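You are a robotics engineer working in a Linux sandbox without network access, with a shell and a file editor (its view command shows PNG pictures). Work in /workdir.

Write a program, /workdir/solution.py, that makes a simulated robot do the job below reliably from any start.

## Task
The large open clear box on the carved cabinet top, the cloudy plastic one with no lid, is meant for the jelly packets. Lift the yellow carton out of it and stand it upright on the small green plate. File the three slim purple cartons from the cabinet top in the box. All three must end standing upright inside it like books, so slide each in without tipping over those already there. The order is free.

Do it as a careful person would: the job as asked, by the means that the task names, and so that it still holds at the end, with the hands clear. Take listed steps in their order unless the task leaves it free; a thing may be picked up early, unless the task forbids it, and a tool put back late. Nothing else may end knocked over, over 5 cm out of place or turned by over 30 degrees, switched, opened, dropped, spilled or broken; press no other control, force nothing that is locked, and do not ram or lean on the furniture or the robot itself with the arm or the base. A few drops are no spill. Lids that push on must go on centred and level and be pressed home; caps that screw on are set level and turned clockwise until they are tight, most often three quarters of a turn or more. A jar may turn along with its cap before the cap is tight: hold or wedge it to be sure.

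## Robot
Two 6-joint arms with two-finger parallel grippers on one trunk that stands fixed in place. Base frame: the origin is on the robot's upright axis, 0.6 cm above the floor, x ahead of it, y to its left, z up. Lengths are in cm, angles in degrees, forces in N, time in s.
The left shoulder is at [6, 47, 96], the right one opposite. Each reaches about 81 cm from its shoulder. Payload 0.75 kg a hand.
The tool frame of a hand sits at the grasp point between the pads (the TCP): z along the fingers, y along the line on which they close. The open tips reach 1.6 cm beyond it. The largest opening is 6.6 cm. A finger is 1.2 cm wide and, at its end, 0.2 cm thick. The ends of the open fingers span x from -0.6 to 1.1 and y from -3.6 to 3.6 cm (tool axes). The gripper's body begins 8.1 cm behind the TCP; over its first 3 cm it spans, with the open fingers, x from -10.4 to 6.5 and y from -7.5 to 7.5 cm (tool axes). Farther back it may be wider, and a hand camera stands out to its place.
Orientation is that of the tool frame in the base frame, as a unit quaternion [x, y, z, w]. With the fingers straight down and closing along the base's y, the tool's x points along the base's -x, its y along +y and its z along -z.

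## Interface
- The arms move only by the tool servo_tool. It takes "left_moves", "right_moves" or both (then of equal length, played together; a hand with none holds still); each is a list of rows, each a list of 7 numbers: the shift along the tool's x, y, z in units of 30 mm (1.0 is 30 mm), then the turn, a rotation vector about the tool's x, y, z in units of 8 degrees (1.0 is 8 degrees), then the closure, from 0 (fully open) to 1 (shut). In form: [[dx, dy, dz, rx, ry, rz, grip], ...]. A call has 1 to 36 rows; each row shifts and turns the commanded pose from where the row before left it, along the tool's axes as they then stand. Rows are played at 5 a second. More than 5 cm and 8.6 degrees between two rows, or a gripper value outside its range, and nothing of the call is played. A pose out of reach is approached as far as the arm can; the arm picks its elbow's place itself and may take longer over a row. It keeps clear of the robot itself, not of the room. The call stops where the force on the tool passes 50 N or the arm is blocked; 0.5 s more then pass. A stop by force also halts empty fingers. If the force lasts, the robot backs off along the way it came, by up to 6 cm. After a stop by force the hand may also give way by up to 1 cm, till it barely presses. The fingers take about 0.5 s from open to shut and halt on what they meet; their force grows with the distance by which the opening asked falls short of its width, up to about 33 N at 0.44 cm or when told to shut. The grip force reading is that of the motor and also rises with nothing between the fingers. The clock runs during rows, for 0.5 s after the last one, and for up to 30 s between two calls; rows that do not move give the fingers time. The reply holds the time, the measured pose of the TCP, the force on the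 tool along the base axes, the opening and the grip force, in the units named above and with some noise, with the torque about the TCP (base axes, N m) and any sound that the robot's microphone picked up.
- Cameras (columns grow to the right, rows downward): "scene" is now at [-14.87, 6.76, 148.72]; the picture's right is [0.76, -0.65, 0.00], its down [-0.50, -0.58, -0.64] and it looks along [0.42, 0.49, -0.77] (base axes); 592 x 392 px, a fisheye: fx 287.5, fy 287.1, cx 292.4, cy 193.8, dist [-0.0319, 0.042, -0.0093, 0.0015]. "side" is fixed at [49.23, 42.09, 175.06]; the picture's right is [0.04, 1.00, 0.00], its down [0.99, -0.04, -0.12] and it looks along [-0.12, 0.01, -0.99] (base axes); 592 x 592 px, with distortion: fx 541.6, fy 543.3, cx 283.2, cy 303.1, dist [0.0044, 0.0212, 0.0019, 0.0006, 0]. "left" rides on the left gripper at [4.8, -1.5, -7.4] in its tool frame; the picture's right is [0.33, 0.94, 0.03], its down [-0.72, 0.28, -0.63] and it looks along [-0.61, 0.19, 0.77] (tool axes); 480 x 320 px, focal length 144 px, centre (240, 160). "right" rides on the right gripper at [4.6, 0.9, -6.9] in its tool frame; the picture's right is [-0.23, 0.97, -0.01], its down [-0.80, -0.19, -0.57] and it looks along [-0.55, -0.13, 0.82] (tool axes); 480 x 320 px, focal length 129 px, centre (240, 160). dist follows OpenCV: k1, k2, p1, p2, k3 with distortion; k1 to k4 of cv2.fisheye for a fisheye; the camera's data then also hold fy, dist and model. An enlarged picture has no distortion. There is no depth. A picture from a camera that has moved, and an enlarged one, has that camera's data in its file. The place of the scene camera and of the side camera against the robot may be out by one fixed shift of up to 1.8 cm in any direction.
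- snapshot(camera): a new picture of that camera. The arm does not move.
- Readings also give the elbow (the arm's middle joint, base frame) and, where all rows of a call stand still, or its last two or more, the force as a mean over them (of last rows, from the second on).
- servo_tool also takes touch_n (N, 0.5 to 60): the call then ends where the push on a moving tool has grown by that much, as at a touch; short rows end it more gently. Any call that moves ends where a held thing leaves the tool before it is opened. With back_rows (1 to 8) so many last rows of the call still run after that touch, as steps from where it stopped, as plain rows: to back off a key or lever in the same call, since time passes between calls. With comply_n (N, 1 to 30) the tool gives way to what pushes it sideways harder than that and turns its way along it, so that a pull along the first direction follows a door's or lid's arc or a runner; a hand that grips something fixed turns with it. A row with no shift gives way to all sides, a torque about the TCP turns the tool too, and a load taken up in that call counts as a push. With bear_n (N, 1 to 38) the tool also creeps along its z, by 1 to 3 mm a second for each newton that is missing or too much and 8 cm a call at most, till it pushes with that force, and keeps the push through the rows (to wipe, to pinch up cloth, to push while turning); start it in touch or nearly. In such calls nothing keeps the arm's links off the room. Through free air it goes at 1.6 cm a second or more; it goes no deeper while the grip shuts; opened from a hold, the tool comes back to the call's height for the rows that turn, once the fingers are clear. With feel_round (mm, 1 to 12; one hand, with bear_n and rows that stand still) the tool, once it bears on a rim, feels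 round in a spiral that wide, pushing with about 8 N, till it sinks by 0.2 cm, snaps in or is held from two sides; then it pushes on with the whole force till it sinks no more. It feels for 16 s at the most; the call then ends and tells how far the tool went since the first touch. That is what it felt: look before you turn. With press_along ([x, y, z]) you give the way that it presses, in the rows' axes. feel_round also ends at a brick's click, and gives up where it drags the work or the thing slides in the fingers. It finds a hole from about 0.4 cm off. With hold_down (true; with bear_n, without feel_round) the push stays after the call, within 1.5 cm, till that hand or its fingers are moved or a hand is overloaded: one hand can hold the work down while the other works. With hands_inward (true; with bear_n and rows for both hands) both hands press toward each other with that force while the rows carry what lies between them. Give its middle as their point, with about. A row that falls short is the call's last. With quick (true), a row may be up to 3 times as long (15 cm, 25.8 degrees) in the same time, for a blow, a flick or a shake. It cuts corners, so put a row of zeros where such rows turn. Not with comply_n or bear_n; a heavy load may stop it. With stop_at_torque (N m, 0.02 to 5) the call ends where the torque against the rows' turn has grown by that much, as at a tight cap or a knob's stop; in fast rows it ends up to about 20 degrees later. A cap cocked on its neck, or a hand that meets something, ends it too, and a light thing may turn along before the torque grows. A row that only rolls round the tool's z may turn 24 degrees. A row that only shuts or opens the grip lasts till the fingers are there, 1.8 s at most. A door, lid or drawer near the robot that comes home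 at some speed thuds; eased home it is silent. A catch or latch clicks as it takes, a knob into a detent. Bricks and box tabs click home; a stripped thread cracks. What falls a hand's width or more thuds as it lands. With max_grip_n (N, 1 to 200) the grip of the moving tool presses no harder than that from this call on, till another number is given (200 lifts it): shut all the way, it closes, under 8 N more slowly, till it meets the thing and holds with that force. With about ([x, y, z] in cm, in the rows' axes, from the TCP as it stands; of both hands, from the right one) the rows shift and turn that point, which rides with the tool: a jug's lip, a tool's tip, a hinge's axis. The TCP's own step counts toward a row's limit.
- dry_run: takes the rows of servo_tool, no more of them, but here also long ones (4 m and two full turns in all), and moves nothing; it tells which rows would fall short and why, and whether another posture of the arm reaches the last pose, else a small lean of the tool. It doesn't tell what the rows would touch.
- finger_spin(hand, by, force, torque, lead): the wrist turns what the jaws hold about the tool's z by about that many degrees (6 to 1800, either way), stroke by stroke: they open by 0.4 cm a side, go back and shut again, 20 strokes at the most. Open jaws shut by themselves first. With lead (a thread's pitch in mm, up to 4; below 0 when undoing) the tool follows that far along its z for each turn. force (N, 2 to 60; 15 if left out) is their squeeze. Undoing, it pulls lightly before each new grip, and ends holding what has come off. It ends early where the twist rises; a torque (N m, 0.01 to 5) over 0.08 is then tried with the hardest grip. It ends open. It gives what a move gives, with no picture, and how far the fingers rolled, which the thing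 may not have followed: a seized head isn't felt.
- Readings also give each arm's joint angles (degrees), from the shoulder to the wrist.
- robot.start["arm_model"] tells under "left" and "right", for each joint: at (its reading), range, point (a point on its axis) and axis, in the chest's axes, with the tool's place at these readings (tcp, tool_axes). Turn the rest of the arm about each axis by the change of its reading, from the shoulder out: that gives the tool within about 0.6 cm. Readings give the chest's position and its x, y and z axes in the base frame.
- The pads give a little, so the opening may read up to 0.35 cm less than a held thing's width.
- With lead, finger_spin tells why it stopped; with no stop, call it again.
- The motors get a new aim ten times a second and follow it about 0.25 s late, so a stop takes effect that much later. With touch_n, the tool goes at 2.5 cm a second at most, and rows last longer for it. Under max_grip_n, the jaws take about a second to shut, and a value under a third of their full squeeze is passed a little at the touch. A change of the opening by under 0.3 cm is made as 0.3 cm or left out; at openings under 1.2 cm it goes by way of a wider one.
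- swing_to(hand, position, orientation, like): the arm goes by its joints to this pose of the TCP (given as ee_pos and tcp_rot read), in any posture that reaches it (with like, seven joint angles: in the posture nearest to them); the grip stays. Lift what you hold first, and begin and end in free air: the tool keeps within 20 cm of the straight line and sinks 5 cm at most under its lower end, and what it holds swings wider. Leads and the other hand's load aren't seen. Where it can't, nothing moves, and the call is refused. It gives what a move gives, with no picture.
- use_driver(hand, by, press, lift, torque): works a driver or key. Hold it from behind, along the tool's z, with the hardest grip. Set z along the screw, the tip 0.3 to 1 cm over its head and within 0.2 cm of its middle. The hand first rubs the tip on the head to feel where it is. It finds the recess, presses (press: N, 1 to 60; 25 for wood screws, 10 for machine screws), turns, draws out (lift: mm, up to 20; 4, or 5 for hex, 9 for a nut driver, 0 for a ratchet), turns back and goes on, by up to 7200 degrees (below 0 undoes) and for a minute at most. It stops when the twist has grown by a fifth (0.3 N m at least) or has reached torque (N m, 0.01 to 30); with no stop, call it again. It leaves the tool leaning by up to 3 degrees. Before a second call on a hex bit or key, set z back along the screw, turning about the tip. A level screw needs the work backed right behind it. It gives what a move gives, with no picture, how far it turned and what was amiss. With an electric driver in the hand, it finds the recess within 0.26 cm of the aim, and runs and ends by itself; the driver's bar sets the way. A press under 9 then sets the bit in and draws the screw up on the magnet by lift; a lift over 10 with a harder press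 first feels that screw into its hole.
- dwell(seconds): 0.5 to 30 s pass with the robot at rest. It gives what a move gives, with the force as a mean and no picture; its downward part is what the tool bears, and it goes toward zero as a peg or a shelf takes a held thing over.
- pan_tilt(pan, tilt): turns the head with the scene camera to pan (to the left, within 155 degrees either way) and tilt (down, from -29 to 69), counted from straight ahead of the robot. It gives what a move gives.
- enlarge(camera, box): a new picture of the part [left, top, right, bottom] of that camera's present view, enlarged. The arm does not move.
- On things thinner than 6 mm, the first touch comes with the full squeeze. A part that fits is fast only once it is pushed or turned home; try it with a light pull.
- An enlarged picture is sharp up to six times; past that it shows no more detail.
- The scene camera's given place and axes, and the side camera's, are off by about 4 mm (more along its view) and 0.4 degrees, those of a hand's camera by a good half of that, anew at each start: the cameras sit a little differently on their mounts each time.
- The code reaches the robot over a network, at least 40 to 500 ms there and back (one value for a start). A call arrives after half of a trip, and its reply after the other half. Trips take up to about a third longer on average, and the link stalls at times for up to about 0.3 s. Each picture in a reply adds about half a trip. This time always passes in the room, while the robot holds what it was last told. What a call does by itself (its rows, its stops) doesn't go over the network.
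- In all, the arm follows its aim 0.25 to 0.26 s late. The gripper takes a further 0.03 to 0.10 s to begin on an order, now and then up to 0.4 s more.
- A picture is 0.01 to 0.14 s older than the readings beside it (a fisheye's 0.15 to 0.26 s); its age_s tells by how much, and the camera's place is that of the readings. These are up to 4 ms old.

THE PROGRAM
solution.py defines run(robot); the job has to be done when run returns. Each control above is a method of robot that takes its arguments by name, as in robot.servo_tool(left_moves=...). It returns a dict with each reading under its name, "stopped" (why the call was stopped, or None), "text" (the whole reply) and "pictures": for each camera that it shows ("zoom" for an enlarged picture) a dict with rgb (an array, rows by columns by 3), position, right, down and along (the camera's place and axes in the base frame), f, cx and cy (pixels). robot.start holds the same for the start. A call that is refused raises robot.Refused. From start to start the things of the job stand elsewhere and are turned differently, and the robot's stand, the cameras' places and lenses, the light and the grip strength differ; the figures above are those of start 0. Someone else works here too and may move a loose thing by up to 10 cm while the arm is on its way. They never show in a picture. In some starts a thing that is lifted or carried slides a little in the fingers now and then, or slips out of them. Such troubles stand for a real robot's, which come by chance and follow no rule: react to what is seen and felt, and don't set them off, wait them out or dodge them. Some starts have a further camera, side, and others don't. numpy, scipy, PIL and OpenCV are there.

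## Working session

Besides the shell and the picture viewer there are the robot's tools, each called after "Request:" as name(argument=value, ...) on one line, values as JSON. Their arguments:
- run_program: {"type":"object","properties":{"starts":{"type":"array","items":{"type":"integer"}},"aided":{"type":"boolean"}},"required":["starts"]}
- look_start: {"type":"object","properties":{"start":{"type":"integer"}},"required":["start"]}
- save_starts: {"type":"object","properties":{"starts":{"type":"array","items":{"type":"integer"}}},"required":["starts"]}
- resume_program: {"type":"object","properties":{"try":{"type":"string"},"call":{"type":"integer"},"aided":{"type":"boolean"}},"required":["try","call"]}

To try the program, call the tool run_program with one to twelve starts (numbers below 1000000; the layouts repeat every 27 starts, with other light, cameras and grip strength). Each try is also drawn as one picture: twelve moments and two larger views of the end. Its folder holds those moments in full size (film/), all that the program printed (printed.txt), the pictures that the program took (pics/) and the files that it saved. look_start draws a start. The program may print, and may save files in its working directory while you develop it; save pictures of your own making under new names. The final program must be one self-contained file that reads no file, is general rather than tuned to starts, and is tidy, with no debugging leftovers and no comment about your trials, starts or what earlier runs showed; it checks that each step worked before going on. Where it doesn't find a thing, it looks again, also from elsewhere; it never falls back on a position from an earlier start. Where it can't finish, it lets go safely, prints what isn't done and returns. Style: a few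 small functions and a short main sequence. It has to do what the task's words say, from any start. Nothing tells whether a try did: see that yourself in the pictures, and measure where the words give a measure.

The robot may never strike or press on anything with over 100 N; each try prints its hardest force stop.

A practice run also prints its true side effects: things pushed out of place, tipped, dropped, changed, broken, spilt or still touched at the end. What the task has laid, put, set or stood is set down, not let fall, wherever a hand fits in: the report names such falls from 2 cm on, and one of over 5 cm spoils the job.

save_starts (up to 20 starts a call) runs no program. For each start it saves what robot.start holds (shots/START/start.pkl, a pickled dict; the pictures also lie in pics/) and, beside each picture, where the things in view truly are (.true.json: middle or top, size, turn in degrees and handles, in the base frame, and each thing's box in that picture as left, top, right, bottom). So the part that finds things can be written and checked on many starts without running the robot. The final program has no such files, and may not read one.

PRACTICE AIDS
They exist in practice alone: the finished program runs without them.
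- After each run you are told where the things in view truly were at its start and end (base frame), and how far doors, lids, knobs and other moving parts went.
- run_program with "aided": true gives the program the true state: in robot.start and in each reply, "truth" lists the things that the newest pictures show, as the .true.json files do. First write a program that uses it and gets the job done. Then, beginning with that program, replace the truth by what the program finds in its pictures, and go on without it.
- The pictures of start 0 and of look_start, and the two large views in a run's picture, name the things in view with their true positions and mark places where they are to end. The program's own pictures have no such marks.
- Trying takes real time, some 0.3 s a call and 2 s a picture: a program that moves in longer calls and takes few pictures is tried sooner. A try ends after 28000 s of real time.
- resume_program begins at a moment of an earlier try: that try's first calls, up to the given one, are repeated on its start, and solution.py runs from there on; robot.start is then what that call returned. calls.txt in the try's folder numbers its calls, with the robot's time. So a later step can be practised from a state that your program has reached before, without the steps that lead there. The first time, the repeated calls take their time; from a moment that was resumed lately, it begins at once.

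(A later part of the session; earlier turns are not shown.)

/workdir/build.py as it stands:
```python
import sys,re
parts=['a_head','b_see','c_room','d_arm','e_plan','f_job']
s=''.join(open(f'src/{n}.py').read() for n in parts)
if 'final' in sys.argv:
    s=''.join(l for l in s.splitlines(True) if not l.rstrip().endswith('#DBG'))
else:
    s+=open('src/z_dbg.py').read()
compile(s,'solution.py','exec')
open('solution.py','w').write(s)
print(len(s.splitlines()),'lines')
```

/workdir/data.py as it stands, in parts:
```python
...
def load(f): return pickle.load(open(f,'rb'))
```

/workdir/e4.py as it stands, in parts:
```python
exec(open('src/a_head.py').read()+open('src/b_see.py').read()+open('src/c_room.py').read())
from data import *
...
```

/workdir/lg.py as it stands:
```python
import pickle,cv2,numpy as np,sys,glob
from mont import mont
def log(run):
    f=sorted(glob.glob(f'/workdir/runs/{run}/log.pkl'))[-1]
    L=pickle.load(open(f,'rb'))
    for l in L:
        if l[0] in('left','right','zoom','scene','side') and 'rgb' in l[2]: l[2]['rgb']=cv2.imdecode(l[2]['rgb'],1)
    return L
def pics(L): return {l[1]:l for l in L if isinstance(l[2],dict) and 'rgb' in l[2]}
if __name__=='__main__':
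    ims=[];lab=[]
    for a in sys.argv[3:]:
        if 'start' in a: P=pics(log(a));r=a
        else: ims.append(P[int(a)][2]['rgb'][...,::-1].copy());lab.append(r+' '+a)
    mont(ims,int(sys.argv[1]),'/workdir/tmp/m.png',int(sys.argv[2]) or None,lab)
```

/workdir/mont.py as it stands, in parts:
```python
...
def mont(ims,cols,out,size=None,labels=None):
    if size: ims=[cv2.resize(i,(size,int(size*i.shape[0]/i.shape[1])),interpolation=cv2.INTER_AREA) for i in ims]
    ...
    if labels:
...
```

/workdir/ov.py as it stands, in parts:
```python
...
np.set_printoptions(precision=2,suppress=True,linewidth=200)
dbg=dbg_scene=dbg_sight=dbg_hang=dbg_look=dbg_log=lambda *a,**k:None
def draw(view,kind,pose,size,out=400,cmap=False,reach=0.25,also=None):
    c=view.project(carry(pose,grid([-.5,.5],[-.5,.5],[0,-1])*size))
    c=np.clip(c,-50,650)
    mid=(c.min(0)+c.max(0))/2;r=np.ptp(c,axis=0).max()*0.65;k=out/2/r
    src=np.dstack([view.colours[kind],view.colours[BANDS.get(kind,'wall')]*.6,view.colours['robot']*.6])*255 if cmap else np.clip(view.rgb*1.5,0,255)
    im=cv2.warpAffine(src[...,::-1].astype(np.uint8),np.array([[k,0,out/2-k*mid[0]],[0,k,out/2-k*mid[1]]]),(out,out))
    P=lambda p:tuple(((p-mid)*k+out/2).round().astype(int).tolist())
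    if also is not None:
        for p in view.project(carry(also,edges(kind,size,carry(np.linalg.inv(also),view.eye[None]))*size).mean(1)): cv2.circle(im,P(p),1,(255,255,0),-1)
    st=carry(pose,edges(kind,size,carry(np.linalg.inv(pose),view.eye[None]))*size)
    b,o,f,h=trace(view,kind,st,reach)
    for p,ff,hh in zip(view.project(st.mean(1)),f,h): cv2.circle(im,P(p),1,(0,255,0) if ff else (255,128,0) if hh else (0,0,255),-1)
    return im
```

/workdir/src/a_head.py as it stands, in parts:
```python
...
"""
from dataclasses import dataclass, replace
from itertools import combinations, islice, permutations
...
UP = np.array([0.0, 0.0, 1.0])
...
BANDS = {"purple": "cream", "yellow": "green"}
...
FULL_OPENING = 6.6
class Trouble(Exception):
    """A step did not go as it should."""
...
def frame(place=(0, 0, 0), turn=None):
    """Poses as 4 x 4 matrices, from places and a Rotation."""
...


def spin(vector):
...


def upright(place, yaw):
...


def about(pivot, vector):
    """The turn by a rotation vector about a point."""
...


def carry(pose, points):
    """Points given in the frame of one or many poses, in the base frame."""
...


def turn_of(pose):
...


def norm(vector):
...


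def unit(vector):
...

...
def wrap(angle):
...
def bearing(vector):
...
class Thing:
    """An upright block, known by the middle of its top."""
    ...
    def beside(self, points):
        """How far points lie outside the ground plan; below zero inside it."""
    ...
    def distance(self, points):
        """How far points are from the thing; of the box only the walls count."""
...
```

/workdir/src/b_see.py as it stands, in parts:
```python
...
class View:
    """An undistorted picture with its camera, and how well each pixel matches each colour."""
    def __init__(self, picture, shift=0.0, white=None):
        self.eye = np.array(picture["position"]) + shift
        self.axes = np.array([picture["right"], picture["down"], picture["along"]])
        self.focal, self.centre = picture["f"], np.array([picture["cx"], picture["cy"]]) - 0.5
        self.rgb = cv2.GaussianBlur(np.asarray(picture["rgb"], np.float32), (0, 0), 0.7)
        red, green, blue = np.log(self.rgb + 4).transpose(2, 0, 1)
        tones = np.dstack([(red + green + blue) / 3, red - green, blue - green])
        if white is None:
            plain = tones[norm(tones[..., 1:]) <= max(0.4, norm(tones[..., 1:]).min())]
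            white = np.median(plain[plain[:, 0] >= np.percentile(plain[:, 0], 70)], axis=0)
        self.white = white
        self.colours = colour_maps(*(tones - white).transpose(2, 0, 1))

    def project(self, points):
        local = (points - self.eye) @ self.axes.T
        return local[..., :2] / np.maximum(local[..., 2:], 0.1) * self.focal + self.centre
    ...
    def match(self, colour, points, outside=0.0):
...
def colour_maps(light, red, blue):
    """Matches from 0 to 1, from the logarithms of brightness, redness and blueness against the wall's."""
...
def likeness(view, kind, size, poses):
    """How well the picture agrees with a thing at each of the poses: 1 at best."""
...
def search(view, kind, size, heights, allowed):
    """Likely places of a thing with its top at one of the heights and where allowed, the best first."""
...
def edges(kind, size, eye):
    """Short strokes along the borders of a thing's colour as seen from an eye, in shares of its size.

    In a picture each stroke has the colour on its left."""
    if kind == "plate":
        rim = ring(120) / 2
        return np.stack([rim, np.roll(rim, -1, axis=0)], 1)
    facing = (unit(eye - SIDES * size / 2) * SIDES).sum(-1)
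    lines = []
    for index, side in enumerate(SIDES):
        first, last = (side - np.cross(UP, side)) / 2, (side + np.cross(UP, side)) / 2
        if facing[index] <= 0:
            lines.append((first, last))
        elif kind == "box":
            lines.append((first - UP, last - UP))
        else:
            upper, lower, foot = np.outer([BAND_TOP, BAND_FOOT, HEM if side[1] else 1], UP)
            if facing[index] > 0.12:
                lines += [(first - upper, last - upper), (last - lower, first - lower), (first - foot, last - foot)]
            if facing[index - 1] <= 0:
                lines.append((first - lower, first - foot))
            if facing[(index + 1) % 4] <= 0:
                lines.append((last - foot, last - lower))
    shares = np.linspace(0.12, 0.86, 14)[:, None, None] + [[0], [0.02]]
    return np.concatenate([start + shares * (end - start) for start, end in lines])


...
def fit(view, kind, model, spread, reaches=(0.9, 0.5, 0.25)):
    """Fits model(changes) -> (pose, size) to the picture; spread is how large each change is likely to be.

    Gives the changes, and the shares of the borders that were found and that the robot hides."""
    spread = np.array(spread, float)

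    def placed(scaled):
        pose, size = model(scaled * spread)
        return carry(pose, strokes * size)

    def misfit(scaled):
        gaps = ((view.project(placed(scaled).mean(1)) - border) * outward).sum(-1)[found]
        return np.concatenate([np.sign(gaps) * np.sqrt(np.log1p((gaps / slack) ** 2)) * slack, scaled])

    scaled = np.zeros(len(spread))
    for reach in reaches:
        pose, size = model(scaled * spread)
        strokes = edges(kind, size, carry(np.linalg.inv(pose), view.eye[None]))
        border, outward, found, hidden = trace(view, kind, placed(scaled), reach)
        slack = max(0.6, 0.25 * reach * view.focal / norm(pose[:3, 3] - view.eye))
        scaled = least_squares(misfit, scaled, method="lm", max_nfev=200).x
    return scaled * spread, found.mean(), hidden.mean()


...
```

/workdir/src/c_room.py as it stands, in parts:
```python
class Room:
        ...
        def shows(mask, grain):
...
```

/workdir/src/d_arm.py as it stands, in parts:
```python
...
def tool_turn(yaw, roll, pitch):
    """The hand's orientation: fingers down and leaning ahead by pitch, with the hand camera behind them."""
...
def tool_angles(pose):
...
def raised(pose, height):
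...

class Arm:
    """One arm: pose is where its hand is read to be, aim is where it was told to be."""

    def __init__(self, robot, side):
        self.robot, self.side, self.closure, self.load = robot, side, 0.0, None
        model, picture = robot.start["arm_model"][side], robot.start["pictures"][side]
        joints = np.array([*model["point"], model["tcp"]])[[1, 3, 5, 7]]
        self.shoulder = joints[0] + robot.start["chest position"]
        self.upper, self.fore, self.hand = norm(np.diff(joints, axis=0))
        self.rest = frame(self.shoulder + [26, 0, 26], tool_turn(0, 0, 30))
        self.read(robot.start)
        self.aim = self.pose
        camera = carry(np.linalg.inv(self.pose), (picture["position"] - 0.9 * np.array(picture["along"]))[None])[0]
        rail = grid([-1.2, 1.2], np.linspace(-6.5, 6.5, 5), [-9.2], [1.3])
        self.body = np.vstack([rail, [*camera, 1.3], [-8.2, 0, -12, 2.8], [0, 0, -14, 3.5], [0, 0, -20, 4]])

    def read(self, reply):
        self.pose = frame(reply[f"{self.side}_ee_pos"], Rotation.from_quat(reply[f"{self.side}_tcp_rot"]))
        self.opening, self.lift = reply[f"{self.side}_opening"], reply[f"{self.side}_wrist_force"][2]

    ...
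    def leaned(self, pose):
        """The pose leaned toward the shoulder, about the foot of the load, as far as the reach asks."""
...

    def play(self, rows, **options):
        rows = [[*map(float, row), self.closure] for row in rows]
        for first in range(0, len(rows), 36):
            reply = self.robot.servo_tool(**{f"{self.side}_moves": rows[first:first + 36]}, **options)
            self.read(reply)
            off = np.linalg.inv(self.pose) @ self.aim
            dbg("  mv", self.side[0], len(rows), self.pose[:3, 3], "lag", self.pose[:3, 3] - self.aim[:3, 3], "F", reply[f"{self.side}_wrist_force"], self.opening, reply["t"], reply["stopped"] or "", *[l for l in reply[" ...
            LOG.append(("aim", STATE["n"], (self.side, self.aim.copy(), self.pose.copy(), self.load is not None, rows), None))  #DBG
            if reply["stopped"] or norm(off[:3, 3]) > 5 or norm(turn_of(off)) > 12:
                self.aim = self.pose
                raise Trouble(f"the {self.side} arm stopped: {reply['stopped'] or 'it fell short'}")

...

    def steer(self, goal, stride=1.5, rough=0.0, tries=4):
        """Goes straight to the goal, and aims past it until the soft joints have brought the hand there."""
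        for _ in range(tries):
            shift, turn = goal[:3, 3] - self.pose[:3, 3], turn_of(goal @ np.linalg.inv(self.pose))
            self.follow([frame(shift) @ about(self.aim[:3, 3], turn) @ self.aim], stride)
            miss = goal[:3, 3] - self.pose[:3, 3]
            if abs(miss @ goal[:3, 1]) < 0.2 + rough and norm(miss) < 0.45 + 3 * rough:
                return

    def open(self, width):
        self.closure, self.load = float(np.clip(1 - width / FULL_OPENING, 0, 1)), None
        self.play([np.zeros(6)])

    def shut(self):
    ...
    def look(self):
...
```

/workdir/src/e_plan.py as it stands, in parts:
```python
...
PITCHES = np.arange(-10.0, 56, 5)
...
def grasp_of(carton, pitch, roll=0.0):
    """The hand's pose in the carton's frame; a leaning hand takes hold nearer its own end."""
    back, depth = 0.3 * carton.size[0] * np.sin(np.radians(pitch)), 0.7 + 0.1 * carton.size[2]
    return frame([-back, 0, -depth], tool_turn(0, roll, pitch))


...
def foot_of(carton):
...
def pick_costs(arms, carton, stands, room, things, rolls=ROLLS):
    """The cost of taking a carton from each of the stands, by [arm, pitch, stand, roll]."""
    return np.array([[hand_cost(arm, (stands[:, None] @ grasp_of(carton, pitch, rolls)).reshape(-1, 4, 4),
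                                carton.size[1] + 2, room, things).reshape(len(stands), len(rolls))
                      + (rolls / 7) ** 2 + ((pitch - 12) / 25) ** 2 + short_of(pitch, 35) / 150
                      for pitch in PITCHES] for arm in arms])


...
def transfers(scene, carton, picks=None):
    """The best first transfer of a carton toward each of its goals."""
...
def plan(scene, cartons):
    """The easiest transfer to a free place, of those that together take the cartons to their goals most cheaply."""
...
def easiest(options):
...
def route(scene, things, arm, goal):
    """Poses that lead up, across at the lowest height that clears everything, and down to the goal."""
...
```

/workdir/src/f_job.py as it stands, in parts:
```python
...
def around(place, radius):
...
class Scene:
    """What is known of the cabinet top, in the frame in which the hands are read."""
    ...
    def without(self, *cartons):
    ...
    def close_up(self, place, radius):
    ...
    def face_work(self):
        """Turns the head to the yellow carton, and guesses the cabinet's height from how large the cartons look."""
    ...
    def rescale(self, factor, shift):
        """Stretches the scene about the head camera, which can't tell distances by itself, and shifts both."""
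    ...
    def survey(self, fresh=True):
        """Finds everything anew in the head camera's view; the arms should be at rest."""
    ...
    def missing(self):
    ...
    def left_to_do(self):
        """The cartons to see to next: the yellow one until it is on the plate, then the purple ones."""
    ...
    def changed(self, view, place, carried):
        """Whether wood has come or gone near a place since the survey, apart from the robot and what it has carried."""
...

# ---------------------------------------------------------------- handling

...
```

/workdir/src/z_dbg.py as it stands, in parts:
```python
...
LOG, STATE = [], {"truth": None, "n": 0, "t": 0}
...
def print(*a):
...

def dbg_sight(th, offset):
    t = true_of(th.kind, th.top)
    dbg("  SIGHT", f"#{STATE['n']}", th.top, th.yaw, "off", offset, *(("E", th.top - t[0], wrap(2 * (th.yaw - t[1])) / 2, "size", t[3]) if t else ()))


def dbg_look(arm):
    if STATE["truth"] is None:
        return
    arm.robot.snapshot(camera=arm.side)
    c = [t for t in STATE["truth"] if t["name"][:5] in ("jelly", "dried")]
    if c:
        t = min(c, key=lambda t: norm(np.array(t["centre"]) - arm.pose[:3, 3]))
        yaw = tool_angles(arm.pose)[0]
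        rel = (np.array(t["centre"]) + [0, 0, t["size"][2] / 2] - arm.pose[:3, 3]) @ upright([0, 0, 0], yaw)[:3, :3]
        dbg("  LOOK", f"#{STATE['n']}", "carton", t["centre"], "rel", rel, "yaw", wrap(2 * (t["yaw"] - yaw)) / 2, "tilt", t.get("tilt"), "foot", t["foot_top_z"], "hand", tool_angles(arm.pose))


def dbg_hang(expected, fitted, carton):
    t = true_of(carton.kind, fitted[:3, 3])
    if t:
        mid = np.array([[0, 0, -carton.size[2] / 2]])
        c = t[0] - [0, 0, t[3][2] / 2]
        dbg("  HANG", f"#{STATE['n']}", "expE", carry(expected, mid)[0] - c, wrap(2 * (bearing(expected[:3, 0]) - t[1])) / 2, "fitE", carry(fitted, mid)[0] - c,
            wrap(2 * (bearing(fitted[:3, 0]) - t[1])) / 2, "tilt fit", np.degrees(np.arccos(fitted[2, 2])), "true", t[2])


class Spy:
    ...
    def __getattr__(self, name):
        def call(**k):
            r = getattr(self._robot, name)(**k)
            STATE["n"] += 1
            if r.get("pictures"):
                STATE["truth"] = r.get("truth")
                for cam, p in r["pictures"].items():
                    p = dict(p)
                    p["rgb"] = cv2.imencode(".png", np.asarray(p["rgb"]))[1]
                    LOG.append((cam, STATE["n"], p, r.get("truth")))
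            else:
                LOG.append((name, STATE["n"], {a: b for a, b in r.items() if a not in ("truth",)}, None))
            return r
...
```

View /workdir/tmp/m.png

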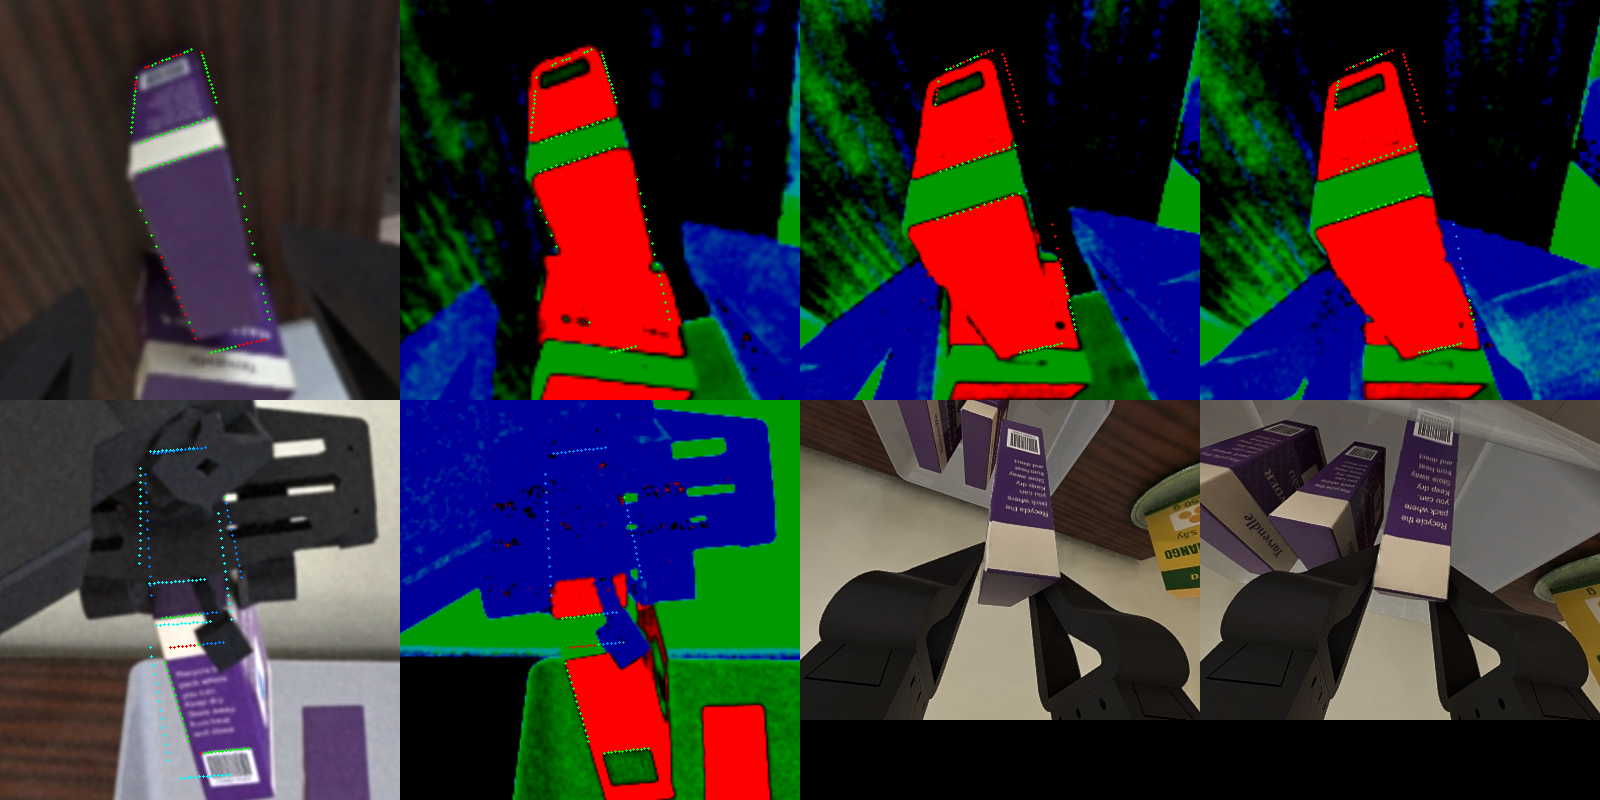

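```bash
cd /workdir && python3 - <<'E'
s=open('src/b_see.py').read()
s=s.replace('''        self.colours = colour_maps(*(tones - white).transpose(2, 0, 1))
''','''        self.colours = colour_maps(*(tones - white).transpose(2, 0, 1))
        for kind in BANDS:  # lettering and labels count as the colour around them
            self.colours[kind][ndimage.binary_erosion(ndimage.binary_fill_holes(self.colours[kind] > 0.4))] = 1
''')
open('src/b_see.py','w').write(s)
E
cat > t2.py <<'E'
from ov import *
import re,time
def in_hand(view,hand,carton,grasp):
    def attempt(slide):
        def model(by):
            return hand @ np.linalg.inv(grasp) @ about(grasp[:3, 3], by[3:]) @ frame(by[:3] - slide * UP), carton.size
        by, found, hidden = fit(view, carton.kind, model, [0.5, 0.1, 1, 0.3, 2, 0.3], (0.8, 0.6, 0.35, 0.2))
        return found+0.4*hidden-0.02*abs(by[2]-slide), model(by)[0],found,hidden,by,slide
    return max(map(attempt,(0,1.2,2.4,3.6,-1.2)),key=lambda a:a[0])
ims=[];lab=[]
for run in ('007_start4','008_start0','008_start10','008_start21'):
    L=log(run);P=pics(L);sc=[l for l in L if l[0]=='scene'][-1][2];R={l[1]:l[2] for l in L if l[0]=='servo_tool'}
    for line in open(f'runs/{run}/dbg.txt'):
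        m=re.match(r'TRANSFER (\w+) .* (left|right) (\S+)',line)
        if m: kind,side,pitch=m[1],m[2],float(m[3]);k=0
        m=re.match(r'  LOOK #(\d+).*rel \[(.*?)\]',line)
        if m:
            k+=1
            if k not in(3,4):continue
            n=int(m[1]);r=R[max(i for i in R if i<n)];hand=frame(r[side+'_ee_pos'],Rotation.from_quat(r[side+'_tcp_rot']))
            c=Thing(kind,np.zeros(3),0,sc['sizes'][kind]);v=View(P[n][2]);t0=time.time()
            q,pose,f,h,by,sl=in_hand(v,hand,c,grasp_of(c,pitch))
            g=np.linalg.inv(pose)@hand
            print(run,n,kind[0],pitch,'fit',-g[:3,3],'pitch %.1f'%tool_angles(g)[2],'true',m[2],'f %.2f h %.2f'%(f,h),sl,'%.1fs'%(time.time()-t0))
            if k==4:ims.append(draw(v,kind,pose,c.size,260,reach=.2));lab.append(f'{run} {n}')
mont(ims,6,'tmp/m.png',None,lab)
E
python3 t2.py
```

```text
007_start4 28 y 25.0 fit [1.17 0.31 2.5 ] pitch 26.1 true 0.96 0.19 2.74 f 0.60 h 0.02 0 0.3s
007_start4 31 y 25.0 fit [1.14 0.3  2.48] pitch 26.0 true 1.26 0.11 2.76 f 0.61 h 0.00 0 0.2s
007_start4 53 p 10.0 fit [ 0.83 -0.12  0.74] pitch 11.9 true 0.42 0.26 0.69 f 0.91 h 0.09 2.4 0.1s
007_start4 56 p 10.0 fit [ 0.84 -0.07  0.73] pitch 11.8 true  0.9  -0.27  0.88 f 0.93 h 0.07 -1.2 0.2s
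007_start4 80 p 5.0 fit [ 0.47 -0.13  1.96] pitch 6.8 true  0.39 -0.09  2.14 f 0.77 h 0.10 -1.2 0.2s
007_start4 83 p 5.0 fit [ 0.43 -0.09  1.99] pitch 6.8 true  0.36 -0.24  2.06 f 0.81 h 0.04 1.2 0.2s
007_start4 106 p 10.0 fit [0.4  0.08 2.14] pitch 9.1 true  0.34 -0.01  2.   f 0.69 h 0.14 1.2 0.2s
007_start4 109 p 10.0 fit [0.5  0.2  1.95] pitch 10.1 true 0.47 0.34 2.22 f 0.69 h 0.16 0 0.2s
008_start0 26 y 10.0 fit [0.99 0.38 2.81] pitch 9.2 true 0.89 0.16 2.65 f 0.96 h 0.00 1.2 0.2s
008_start0 29 y 10.0 fit [1.01 0.37 2.81] pitch 9.4 true  0.94 -0.09  2.68 f 0.73 h 0.00 0 0.2s
008_start0 47 p 5.0 fit [0.01 0.24 2.13] pitch 6.1 true  0.   -0.11  2.01 f 0.48 h 0.14 1.2 0.2s
008_start0 50 p 5.0 fit [0.02 0.28 2.08] pitch 5.7 true -0.12 -0.04  1.99 f 0.86 h 0.11 3.6 0.2s
008_start0 73 p 10.0 fit [0.34 0.28 2.19] pitch 9.9 true 0.16 0.4  1.98 f 0.84 h 0.14 1.2 0.2s
008_start0 76 p 10.0 fit [0.52 0.48 1.96] pitch 8.1 true 0.09 0.03 1.98 f 0.76 h 0.11 0 0.2s
008_start0 105 p 5.0 fit [-0.06  0.24  2.22] pitch 5.0 true -0.1   0.17  2.17 f 0.84 h 0.11 3.6 0.2s
008_start0 108 p 5.0 fit [-0.12  0.24  2.18] pitch 5.1 true -0.26 -0.    2.06 f 0.82 h 0.12 2.4 0.2s
008_start10 29 y 45.0 fit [1.72 0.18 2.9 ] pitch 48.9 true  1.56 -0.53  2.82 f 0.25 h 0.28 0 0.2s
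008_start10 32 y 45.0 fit [2.27 0.04 2.95] pitch 45.7 true 1.39 1.1  2.98 f 0.21 h 0.28 0 0.2s
008_start10 54 p 25.0 fit [1.62 0.08 1.1 ] pitch 26.4 true 1.48 0.41 1.63 f 0.60 h 0.09 0 0.2s
008_start10 57 p 25.0 fit [1.71 0.09 1.  ] pitch 26.5 true 1.72 0.63 1.88 f 0.62 h 0.11 -1.2 0.1s
008_start10 79 p 10.0 fit [0.57 0.14 1.91] pitch 9.9 true 0.4  0.45 2.36 f 0.76 h 0.06 -1.2 0.2s
008_start10 82 p 10.0 fit [0.61 0.39 1.89] pitch 9.9 true 0.95 0.33 2.34 f 0.77 h 0.07 0 0.2s
008_start10 102 p 30.0 fit [1.21 0.02 1.71] pitch 29.8 true  0.41 -0.28  1.78 f 0.59 h 0.10 -1.2 0.2s
008_start10 105 p 30.0 fit [ 1.25 -0.04  1.7 ] pitch 29.8 true  0.57 -0.75  1.76 f 0.55 h 0.11 -1.2 0.2s
008_start21 26 y 10.0 fit [0.83 0.03 3.09] pitch 10.9 true  0.09 -0.09  3.41 f 0.65 h 0.00 0 0.2s
008_start21 29 y 10.0 fit [0.86 0.02 2.67] pitch 11.2 true  0.42 -0.21  2.96 f 0.85 h 0.00 1.2 0.2s
008_start21 48 p -5.0 fit [-0.04 -0.01  2.56] pitch -3.3 true -0.53 -0.18  2.99 f 0.81 h 0.03 2.4 0.1s
008_start21 51 p -5.0 fit [ 0.05 -0.01  2.54] pitch -2.6 true -0.45 -0.32  2.99 f 0.84 h 0.12 0 0.1s
008_start21 76 p 30.0 fit [ 1.16 -0.03  0.78] pitch 30.9 true  0.44 -0.03  0.98 f 0.63 h 0.10 1.2 0.2s
008_start21 79 p 30.0 fit [1.19 0.   0.8 ] pitch 30.9 true  0.76 -0.17  1.1  f 0.94 h 0.05 0 0.1s
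008_start21 97 p 20.0 fit [ 0.81 -0.08  2.1 ] pitch 20.4 true 0.51 0.08 2.68 f 0.72 h 0.04 -1.2 0.2s
008_start21 100 p 20.0 fit [ 0.8  -0.15  2.13] pitch 20.2 true  0.15 -0.52  2.36 f 0.59 h 0.07 0 0.2s
008_start21 125 p 15.0 fit [ 1.17 -0.06 -1.12] pitch 21.9 true  0.22  0.29 -0.86 f 0.95 h 0.04 0 0.1s
008_start21 128 p 15.0 fit [ 1.13 -0.01 -1.11] pitch 22.2 true  0.15 -0.14 -0.78 f 0.96 h 0.04 0 0.1s
```

View /workdir/tmp/m.png

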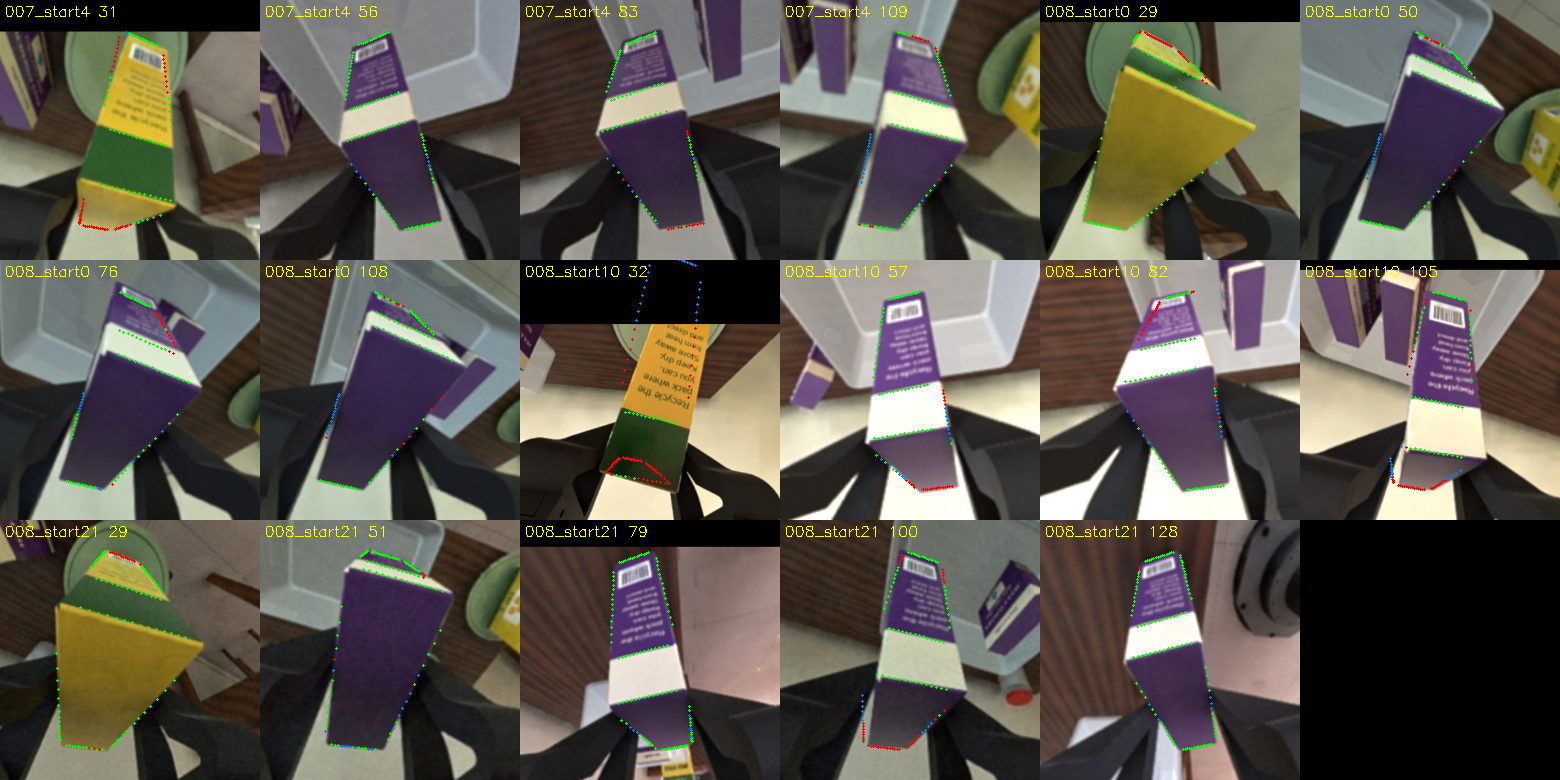

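```bash
cd /workdir && python3 - <<'E'
import pickle,numpy as np
D=pickle.load(open('/workdir/tmp/j.pkl','rb'))
for s,side in [(0,'left'),(21,'left'),(21,'right'),(10,'left'),(10,'right')]:
    d=[x for x in D if x[0]==s and x[1]==side and not(s==21 and x[2]>128)]
    sh=np.array([6,47 if side=='left' else -47])
    r=lambda x:np.linalg.norm((x[10][:3,3]-20*x[10][:3,2])[:2]-sh)
    print(s,side)
    for j,sg in((1,-1),(2,1),(2,-1)):
        print('  ',j,sg,' '.join('%d:%.1f'%t for t in sorted((r(x),(x[5]-x[4])[j]) for x in d if x[6][j]*sg>0.8)))
E
```

```text
0 left
   1 -1 16:-0.4 30:-1.2 33:-1.7 33:-0.1 33:-1.4 34:0.2 34:-1.4 34:-1.8 37:-1.6 38:-1.9 42:-1.9 50:-2.8 51:-2.6 51:-2.8
   2 1 17:0.2 29:0.7 30:0.5 31:0.4 33:0.5 33:0.9 34:0.4 34:0.5 34:1.1 37:0.7 38:0.7 41:0.2 50:0.9 51:0.8 52:-0.1 53:0.7 53:0.3
   2 -1 15:-0.3 16:-0.8 16:-0.7 16:-0.7 16:-0.7 16:-0.5 30:-0.2 33:-0.3 33:-0.3 34:-0.1 34:-0.4 37:-0.2 42:-0.3 51:0.1 54:0.5
21 left
   1 -1 16:0.1 16:-0.5 16:-0.1 16:-0.2 16:-0.2 46:-2.2 56:-3.3
   2 1 16:0.5 42:0.3 43:0.8 45:0.3 46:0.2 52:0.2 55:0.3 55:-0.2 55:1.0 56:0.6 56:0.7 56:0.9 56:1.4 56:2.1
   2 -1 16:-1.1 16:-1.1 16:-1.0 16:-1.4 37:-1.2 43:-0.8 46:-0.2 54:-0.3 55:0.2 56:0.1 56:0.2 56:1.1 56:-0.2 58:0.2
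21 right
   1 -1 15:0.3 57:-2.1 58:-2.1
   2 1 47:0.6 47:1.0 49:-0.0 53:-0.2
   2 -1 16:-1.4 48:-0.6 49:-0.2 49:-0.7 53:-0.6 54:-0.6 56:-0.6 57:-0.5 57:-0.1 57:-0.0 57:-0.5
10 left
   1 -1 16:-0.2 16:-0.5 16:-0.5 38:0.3 39:-1.7 47:-2.1 57:-2.8 58:-2.5 58:-0.8
   2 1 37:0.5 42:-0.4 55:-0.4 58:1.5
   2 -1 16:-1.2 16:-0.4 16:-0.3 38:-0.4 38:-0.4 39:-0.4 44:-0.7 47:-0.7 47:-0.4 56:-1.2 57:-0.4 59:0.1 59:0.2
10 right
   1 -1 16:-0.4 16:-0.2 16:-0.5 16:-0.5 41:-1.5 57:-2.9 57:-0.1
   2 1 38:0.1 55:1.3 56:1.4 56:1.7 57:0.7 57:1.7 57:1.2
   2 -1 16:-1.0 16:-0.9 16:-1.1 39:-0.5 41:-0.3 41:-0.5 47:-0.1 56:0.7 56:1.3 56:-0.8 57:1.0 58:0.2 58:1.2
```

```bash
cd /workdir && python3 - <<'E'
s=open('src/b_see.py').read()
s=s.replace('''        if facing[index] <= 0:
            lines.append((first, last))
''','''        if facing[index] <= 0:
            lines += [(first, last)] if unit(eye)[2] > 0.2 or facing.max() <= 0 else []
''')
s=s.replace("edges(kind, size, carry(np.linalg.inv(pose), view.eye[None]))","edges(kind, size, (view.eye - pose[:3, 3]) @ pose[:3, :3])")
open('src/b_see.py','w').write(s)
s=open('ov.py').read()
s=s.replace("view.eye[None]))","view.eye[None])[0])")
open('ov.py','w').write(s)

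s=open('src/d_arm.py').read()
s=s.replace('''class Arm:
    """One arm: pose is where its hand is read to be, aim is where it was told to be."""
''','''def steps(start, goal, stride):
    """Poses on the straight way to the goal, no more than a stride and a row's turn apart."""
    step = np.linalg.inv(start) @ goal
    shift, turn = step[:3, 3], turn_of(step)
    shares = np.linspace(0, 1, int(max(norm(shift) / stride, norm(turn) / min(4 + stride, 8.4))) + 2)[1:, None]
    return start @ frame(shares * shift, spin(shares * turn))


class Arm:
    """One arm. Its hand is read to be at pose and meant to be at aim; order is what the motors were told."""
''')
s=s.replace('''        self.aim = self.pose
        camera''','''        self.aim, self.order, self.slack = self.pose, self.pose, np.zeros(2)
        camera''')
s=s.replace("        camera = carry","        self.camera = carry").replace("[*camera, 1.3]","[*self.camera, 1.3]")
s=s.replace('''        self.opening, self.lift = reply[f"{self.side}_opening"], reply[f"{self.side}_wrist_force"][2]''','''        self.opening = reply[f"{self.side}_opening"]''')
a=s.index('    def play(');b=s.index('    def steer(')
s=s[:a]+'''    def take_aim(self, pose):
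        """The order that gets the hand to a pose: shoulder and elbow stick, so it leads them the way they are going."""
        def bends(wrist):
            half = np.arccos(min(norm(wrist) / (self.upper + self.fore), 1))
            return np.degrees([np.arcsin(unit(wrist)[2]) + half, -2 * half])

        wrist = self.wrist(pose)
        lead = self.slack + 2 * (bends(wrist) - bends(self.wrist(self.aim)))
        self.aim, self.slack = pose, np.clip(lead, [-0.35, -0.6], [0.045 * norm(wrist[:2]), 0.4])
        axis = unit(np.cross(wrist, UP))
        elbow = self.shoulder + spin(-axis * bends(wrist)[1] / 2).apply(unit(wrist)) * self.upper
        return about(self.shoulder, axis * self.slack[0]) @ about(elbow, axis * self.slack[1]) @ pose

    def play(self, rows, **options):
        rows = [[*map(float, row), self.closure] for row in rows]
        for first in range(0, len(rows), 36):
            reply = self.robot.servo_tool(**{f"{self.side}_moves": rows[first:first + 36]}, **options)
            self.read(reply)
            dbg_move(self, rows, reply)  #DBG
            if reply["stopped"]:
                self.aim, self.order, self.slack = self.pose, self.pose, np.zeros(2)
                raise Trouble(f"the {self.side} arm stopped: {reply['stopped']}")

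    def follow(self, poses, stride):
        """Takes the aim through the poses in straight lines, by about a stride a row."""
        orders = [self.order]
        for goal in poses:
            for pose in steps(self.aim, goal, stride):
                orders.extend(steps(orders[-1], self.take_aim(pose), 4.9))
        moves, self.order = np.linalg.inv(orders[:-1]) @ orders[1:], orders[-1]
        self.play([*np.hstack([moves[:, :3, 3] / 3, turn_of(moves) / 8]), np.zeros(6)])

'''+s[b:]
s=s.replace('''    def steer(self, goal, stride=1.5, rough=0.0, tries=4):''','''    def steer(self, goal, tries=1):''')
s=s.replace('''        for _ in range(tries):
            shift''','''        goal = self.leaned(goal)
        for _ in range(tries):
            shift''')
s=s.replace("@ self.aim], stride)","@ self.aim], 1.5)").replace("< 0.2 + rough and norm(miss) < 0.45 + 3 * rough:","< 0.25 and norm(miss) < 0.7:")
open('src/d_arm.py','w').write(s)

s=open('src/e_plan.py').read()
s=s.replace("0.7 + 0.1 * carton.size[2]","0.24 * carton.size[2] - 0.6")
s=s.replace("carton.size[1] + 2, room, things","carton.size[1] + 2.4, room, things")
open('src/e_plan.py','w').write(s)

s=open('src/f_job.py').read()
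a=s.index('# ---------------------------------------------------------------- handling')
s=s[:a]+'''# ---------------------------------------------------------------- measuring a carton

def sight(arm, carton, radius, rise):
    """Finds a standing carton near its known place with the hand camera.

    Gives it, and the turn by which the hand truly stands off its reading."""
    view, tcp = arm.look(), arm.pose[:3, 3]
    dbg_log("sight", arm.pose, vars(carton), radius, rise)  #DBG

    def attempt(guess):
        swing = wrap(2 * (guess.yaw - carton.yaw)) / 2

        def model(by):
            return about(tcp, -by[3:]) @ upright(guess.top + by[:3], carton.yaw + swing), carton.size

        by, found, hidden = fit(view, carton.kind, model, [2, 2, 2, 3, 3, 8], (0.9, 0.6, 0.35, 0.2))
        offset = np.append(by[3:5], np.clip(0.8 * (by[5] - swing), -4, 4))
        pose = about(tcp, offset) @ model(by)[0]
        quality = likeness(view, carton.kind, carton.size, model(by)[0]) + found / max(1 - hidden, 0.3)
        quality -= 0.3 * norm(pose[:3, 3] - carton.top) / radius
        dbg("  sight", pose[:3, 3] - carton.top, swing - by[5], by[3:5], "q", quality, found, hidden)  #DBG
        return quality, replace(carton, top=pose[:3, 3], yaw=bearing(pose[:3, 0])), offset

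    guesses = search(view, carton.kind, carton.size, carton.top[2] + np.arange(-rise, rise + 0.1), around(carton.top, radius))
    quality, seen, offset = max(map(attempt, [carton, *islice(guesses, 4)]), key=lambda result: result[0])
    if quality < 0.9:
        raise Trouble(f"the {carton.kind} carton is not where it was")
    dbg_sight(seen, offset, quality)  #DBG
    return seen, offset


def check_hold(arm, carton, grasp):
    """The hand's pose in the frame of the held carton as the hand camera shows it, for the carton may have slid."""
    if not -0.7 < arm.opening - carton.size[1] < 1.2:
        arm.load = None
        raise Trouble(f"the {arm.side} hand doesn't hold the {carton.kind} carton")
    view = arm.look()
    dbg_log("hold", arm.pose, vars(carton), grasp)  #DBG

    def attempt(slide):
        def model(by):
            return arm.pose @ np.linalg.inv(grasp) @ about(grasp[:3, 3], by[3:]) @ frame(by[:3] - slide * UP), carton.size

        by, found, hidden = fit(view, carton.kind, model, [0.5, 0.1, 1, 0.3, 2, 0.3], (0.8, 0.6, 0.35, 0.2))
        return found / max(1 - hidden, 0.5) - 0.03 * abs(by[2] - slide), model(by)[0]

    quality, pose = max(map(attempt, np.arange(-1.2, 5, 1.2)), key=lambda result: result[0])
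    if quality > 0.3:
        seen = np.linalg.inv(pose) @ arm.pose
        grasp = frame(seen[:3, 3] * [1, 0, 1], tool_turn(0, 0, tool_angles(seen)[2]))
    arm.load = carry(np.linalg.inv(grasp), foot_of(carton))
    dbg_look(arm, "HOLD", -grasp[:3, 3], tool_angles(grasp)[2], "q", quality)  #DBG
    return grasp


def seen_hanging(view, carton, hand, grasp):
    """The pose of a held carton as the head camera shows it, or as the arm reads it if too little of it shows."""
    def model(by):
        return hand @ np.linalg.inv(grasp) @ frame(by[:3]) @ about(grasp[:3, 3], by[3:]), carton.size

    dbg_log("hang", hand, vars(carton), grasp, view.eye, view.white)  #DBG
    by, found, hidden = fit(view, carton.kind, model, [0.3, 0.6, 0.3, 3, 1, 2], (1.6, 0.9, 0.5, 0.25))
    dbg_hang(model(0 * by)[0], model(by)[0], carton, by, found, hidden)  #DBG
    return model(by * (found > max(0.25, 0.5 * (1 - hidden)) and abs(by[3:]).max() < 12))[0]


# ---------------------------------------------------------------- handling

def travel(scene, arm, goal, carried=None):
    arm.follow(route(scene, scene.without(carried), arm, goal), 4.2)


def rise(arm, height):
    arm.follow([arm.leaned(raised(arm.aim, part)) for part in np.linspace(0, height, 8)[1:]], 2.5)


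def gauge(scene, height, doubt):
    """Settles the scene's distance from the head camera by looking at the yellow carton with a hand camera too."""
    for _ in range(3):
        carton = scene.yellow or scene.purple[0]
        arm = min(scene.arms, key=lambda arm: norm(carton.top - arm.shoulder))
        ahead = unit(unit((carton.top - arm.shoulder) * [1, 1, 0]) - scene.room.pose[:3, 1])
        travel(scene, arm, frame(carton.top + height * UP - (3 + 0.5 * height) * ahead, tool_turn(bearing(ahead), 0, 15)))
        with suppress(Trouble):
            seen, offset = sight(arm, carton, doubt + 4, doubt)
            camera = carry(about(arm.pose[:3, 3], offset) @ arm.pose, arm.camera[None])[0]
            baseline, apparent = camera - scene.overview.eye, carton.top - scene.overview.eye - (seen.top - camera)
            factor = baseline @ apparent / (apparent @ apparent)
            dbg("gauge", factor, baseline - factor * apparent, scene.level, scene.sizes["purple"] * factor, scene.sizes["yellow"] * factor)  #DBG
            if norm(baseline - factor * apparent) < 2 + doubt / 4:
                scene.rescale(factor, baseline - factor * apparent)
                return scene.survey(fresh=False)
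        look_again(scene)
    raise Trouble("the cameras don't agree on where the cartons are")


def look_again(scene, carried=None):
    for arm in scene.arms:
        if norm(arm.aim[:3, 3] - arm.rest[:3, 3]) > 1:
            travel(scene, arm, arm.rest, carried)
    scene.survey()


def pick(scene, transfer):
    """Takes hold of the carton and lifts it clear of the box's rim. Gives the hand's pose in the carton's frame."""
    arm, carton = transfer.arm, transfer.carton
    grasp = grasp_of(carton, transfer.pitch, transfer.roll)
    away = spin([transfer.roll, 0, 0]).apply([-0.15 - 0.7 * np.sin(np.radians(transfer.pitch)), 0, 1])
    crowded = any(thing.distance(carton.top) < 5 for thing in scene.without(carton))
    arm.closure = float(max(1 - (carton.size[1] + (2 if crowded else 3) + 0.05 * abs(transfer.roll)) / FULL_OPENING, 0))
    travel(scene, arm, carton.pose @ frame(away * (6 - grasp[2, 3])) @ grasp)
    for height, tries in ((3 - grasp[2, 3], 3), (0, 1)):
        seen, offset = sight(arm, carton, 3.5, 2)
        if norm(seen.top - carton.top) > (4 if height else 2) or abs(wrap(seen.yaw - carton.yaw)) > 12:
            raise Trouble(f"the {carton.kind} carton has been moved")
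        carton = replace(carton, top=seen.top)
        goal = seen.pose @ frame(away * height) @ grasp
        goal = about(goal[:3, 3], -offset) @ goal
        arm.steer(goal, tries)
    if arm.pose[2, 3] > goal[2, 3] + 1.8:
        raise Trouble(f"the fingers don't get round the {carton.kind} carton")
    if abs((goal[:3, 3] - arm.pose[:3, 3]) @ goal[:3, 1]) > 0.35:
        arm.steer(goal)
    dbg_look(arm)  #DBG
    arm.shut()
    grasp = check_hold(arm, carton, grasp_of(carton, transfer.pitch))
    rise(arm, scene.sizes["box"][2] + 3)
    return check_hold(arm, carton, grasp)


def carry_over(scene, transfer, grasp):
    """Carries the carton to above its stand, a new one if things have been moved.

    Gives the hand's pose that will put it on the stand."""
    arm, carton, stand = transfer.arm, transfer.carton, transfer.stand
    for _ in range(4):
        over_box = scene.box.beside(stand[:3, 3]) < 0
        travel(scene, arm, raised(stand @ grasp, 5 + (scene.box.size[2] - 1) * over_box), carton)
        grasp = check_hold(arm, carton, grasp)
        view = scene.close_up(stand[:3, 3] - 2 * UP, 24)
        hanging = seen_hanging(view, carton, arm.pose, grasp)
        if not scene.changed(view, stand[:3, 3], [carton, replace(carton, top=hanging[:3, 3], yaw=bearing(hanging[:3, 0]))]):
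            return stand @ np.linalg.inv(hanging) @ arm.pose
        look_again(scene, carton)
        if not (scene.box and scene.plate):
            raise Trouble("the box or the plate is out of sight")
        holding = np.where(np.outer([other is arm for other in scene.arms], PITCHES == transfer.pitch), 0, np.inf)
        stand = easiest(transfers(scene, carton, holding[..., None, None])).stand
    raise Trouble(f"there is no place for the {carton.kind} carton")


def set_down(scene, arm, carton, goal):
    """Lowers the carton until it sinks no more, lets go and draws the hand straight up."""
    arm.steer(raised(goal, arm.pose[2, 3] - goal[2, 3] - 1), 3)
    height, stalled = arm.pose[2, 3] - goal[2, 3], 0
    while stalled < 0.8:
        if height < -4:
            raise Trouble(f"nothing bears the {carton.kind} carton")
        step = np.clip(height - 1.8, 0.7, 3.5)
        if height > 2.2:
            arm.steer(raised(goal, height - step))
        else:
            arm.follow([raised(arm.aim, -step)], 1)
        left = arm.pose[2, 3] - goal[2, 3]
        height, stalled = left, 0 if height - left > 0.65 * step else stalled + step - (height - left)
    dbg("  contact", arm.pose[:3, 3] - goal[:3, 3])  #DBG
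    dbg_look(arm)  #DBG
    if height > 6:
        raise Trouble(f"something is in the {carton.kind} carton's way")
    arm.relax(0.8 * stalled)
    arm.open(carton.size[1] + (1.4 if scene.box.beside(goal[:3, 3]) < 0 else 2.4))
    rise(arm, 10)


def run(robot):
    scene = Scene(robot)
    for arm in scene.arms:
        arm.follow([arm.leaned(frame([-2, 0, 10]) @ arm.aim), arm.rest], 4.2)
    scene.face_work()
    scene.survey(fresh=False)
    gauge(scene, 20, 9)
    gauge(scene, 9, 3)
    for _ in range(14):
        look_again(scene)
        cartons = scene.left_to_do()
        if not cartons:
            break
        transfer = plan(scene, cartons)
        dbg("TRANSFER", transfer.carton.kind, transfer.carton.top, transfer.carton.yaw, transfer.arm.side, transfer.pitch, transfer.roll, "to", transfer.stand[:3, 3], bearing(transfer.stand[:3, 0]), transfer.cost)  #DBG
        try:
            set_down(scene, transfer.arm, transfer.carton, carry_over(scene, transfer, pick(scene, transfer)))
        except Trouble as trouble:
            print("TROUBLE", trouble)
            if transfer.arm.load is not None:
                return
            transfer.arm.open(max(transfer.arm.opening, transfer.carton.size[1] + 1.4))
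            rise(transfer.arm, 8)
    print("missing", scene.missing(), "left", len(scene.left_to_do()))
'''
open('src/f_job.py','w').write(s)

s=open('src/d_arm.py').read()
s=s.replace('''    def open(self''','''    def relax(self, height):
        """Takes back a push downward, without lifting the hand."""
        self.aim = raised(self.aim, height)
        self.follow([self.aim], 1)

    def open(self''')
open('src/d_arm.py','w').write(s)
s=open('src/a_head.py').read()
s=s.replace("from dataclasses","from contextlib import suppress\nfrom dataclasses")
open('src/a_head.py','w').write(s)

s=open('src/z_dbg.py').read()
s=s.replace("def dbg_sight(th, offset):","def dbg_sight(th, offset, q):").replace('"off", offset,','"off", offset, "q", q,')
s=s.replace('''def dbg_look(arm):
    if STATE["truth"] is None:
        return
    arm.robot.snapshot(camera=arm.side)
''','''def dbg_log(name, *a):
    LOG.append((name, STATE["n"], a, None))


def dbg_move(arm, rows, reply):
    extra = [l for l in reply["text"].split("\\n") if not l.startswith(("t:", "left_", "right_", "chest", "head", "left joints", "right joints"))]
    dbg("  mv", f"#{STATE['n']}", arm.side[0], len(rows), arm.pose[:3, 3], "lag", arm.pose[:3, 3] - arm.aim[:3, 3], "F", reply[f"{arm.side}_wrist_force"], arm.opening, reply["t"], reply["stopped"] or "", *extra)
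    dbg_log("aim", arm.side, arm.aim, arm.pose, arm.load is not None, arm.order)


def dbg_look(arm, *a):
    if STATE["truth"] is None:
        return dbg("  LOOK", f"#{STATE['n']}", *a) if a else None
    if not a:
        arm.robot.snapshot(camera=arm.side)
''').replace('"hand", tool_angles(arm.pose))','"hand", tool_angles(arm.pose).round(), *a)')
s=s.replace('''def dbg_hang(expected, fitted, carton):
''','''def dbg_hang(expected, fitted, carton, *a):
    dbg("  hanging", f"#{STATE['n']}", *a)
''')
s=s.replace('''                STATE["truth"] = r.get("truth")
''','''                STATE["truth"] = r.get("truth")
''')
open('src/z_dbg.py','w').write(s)
E
sed -i 's/dbg_log=lambda/dbg_log=dbg_move=lambda/' ov.py; python3 build.py
```

```text
1167 lines
```

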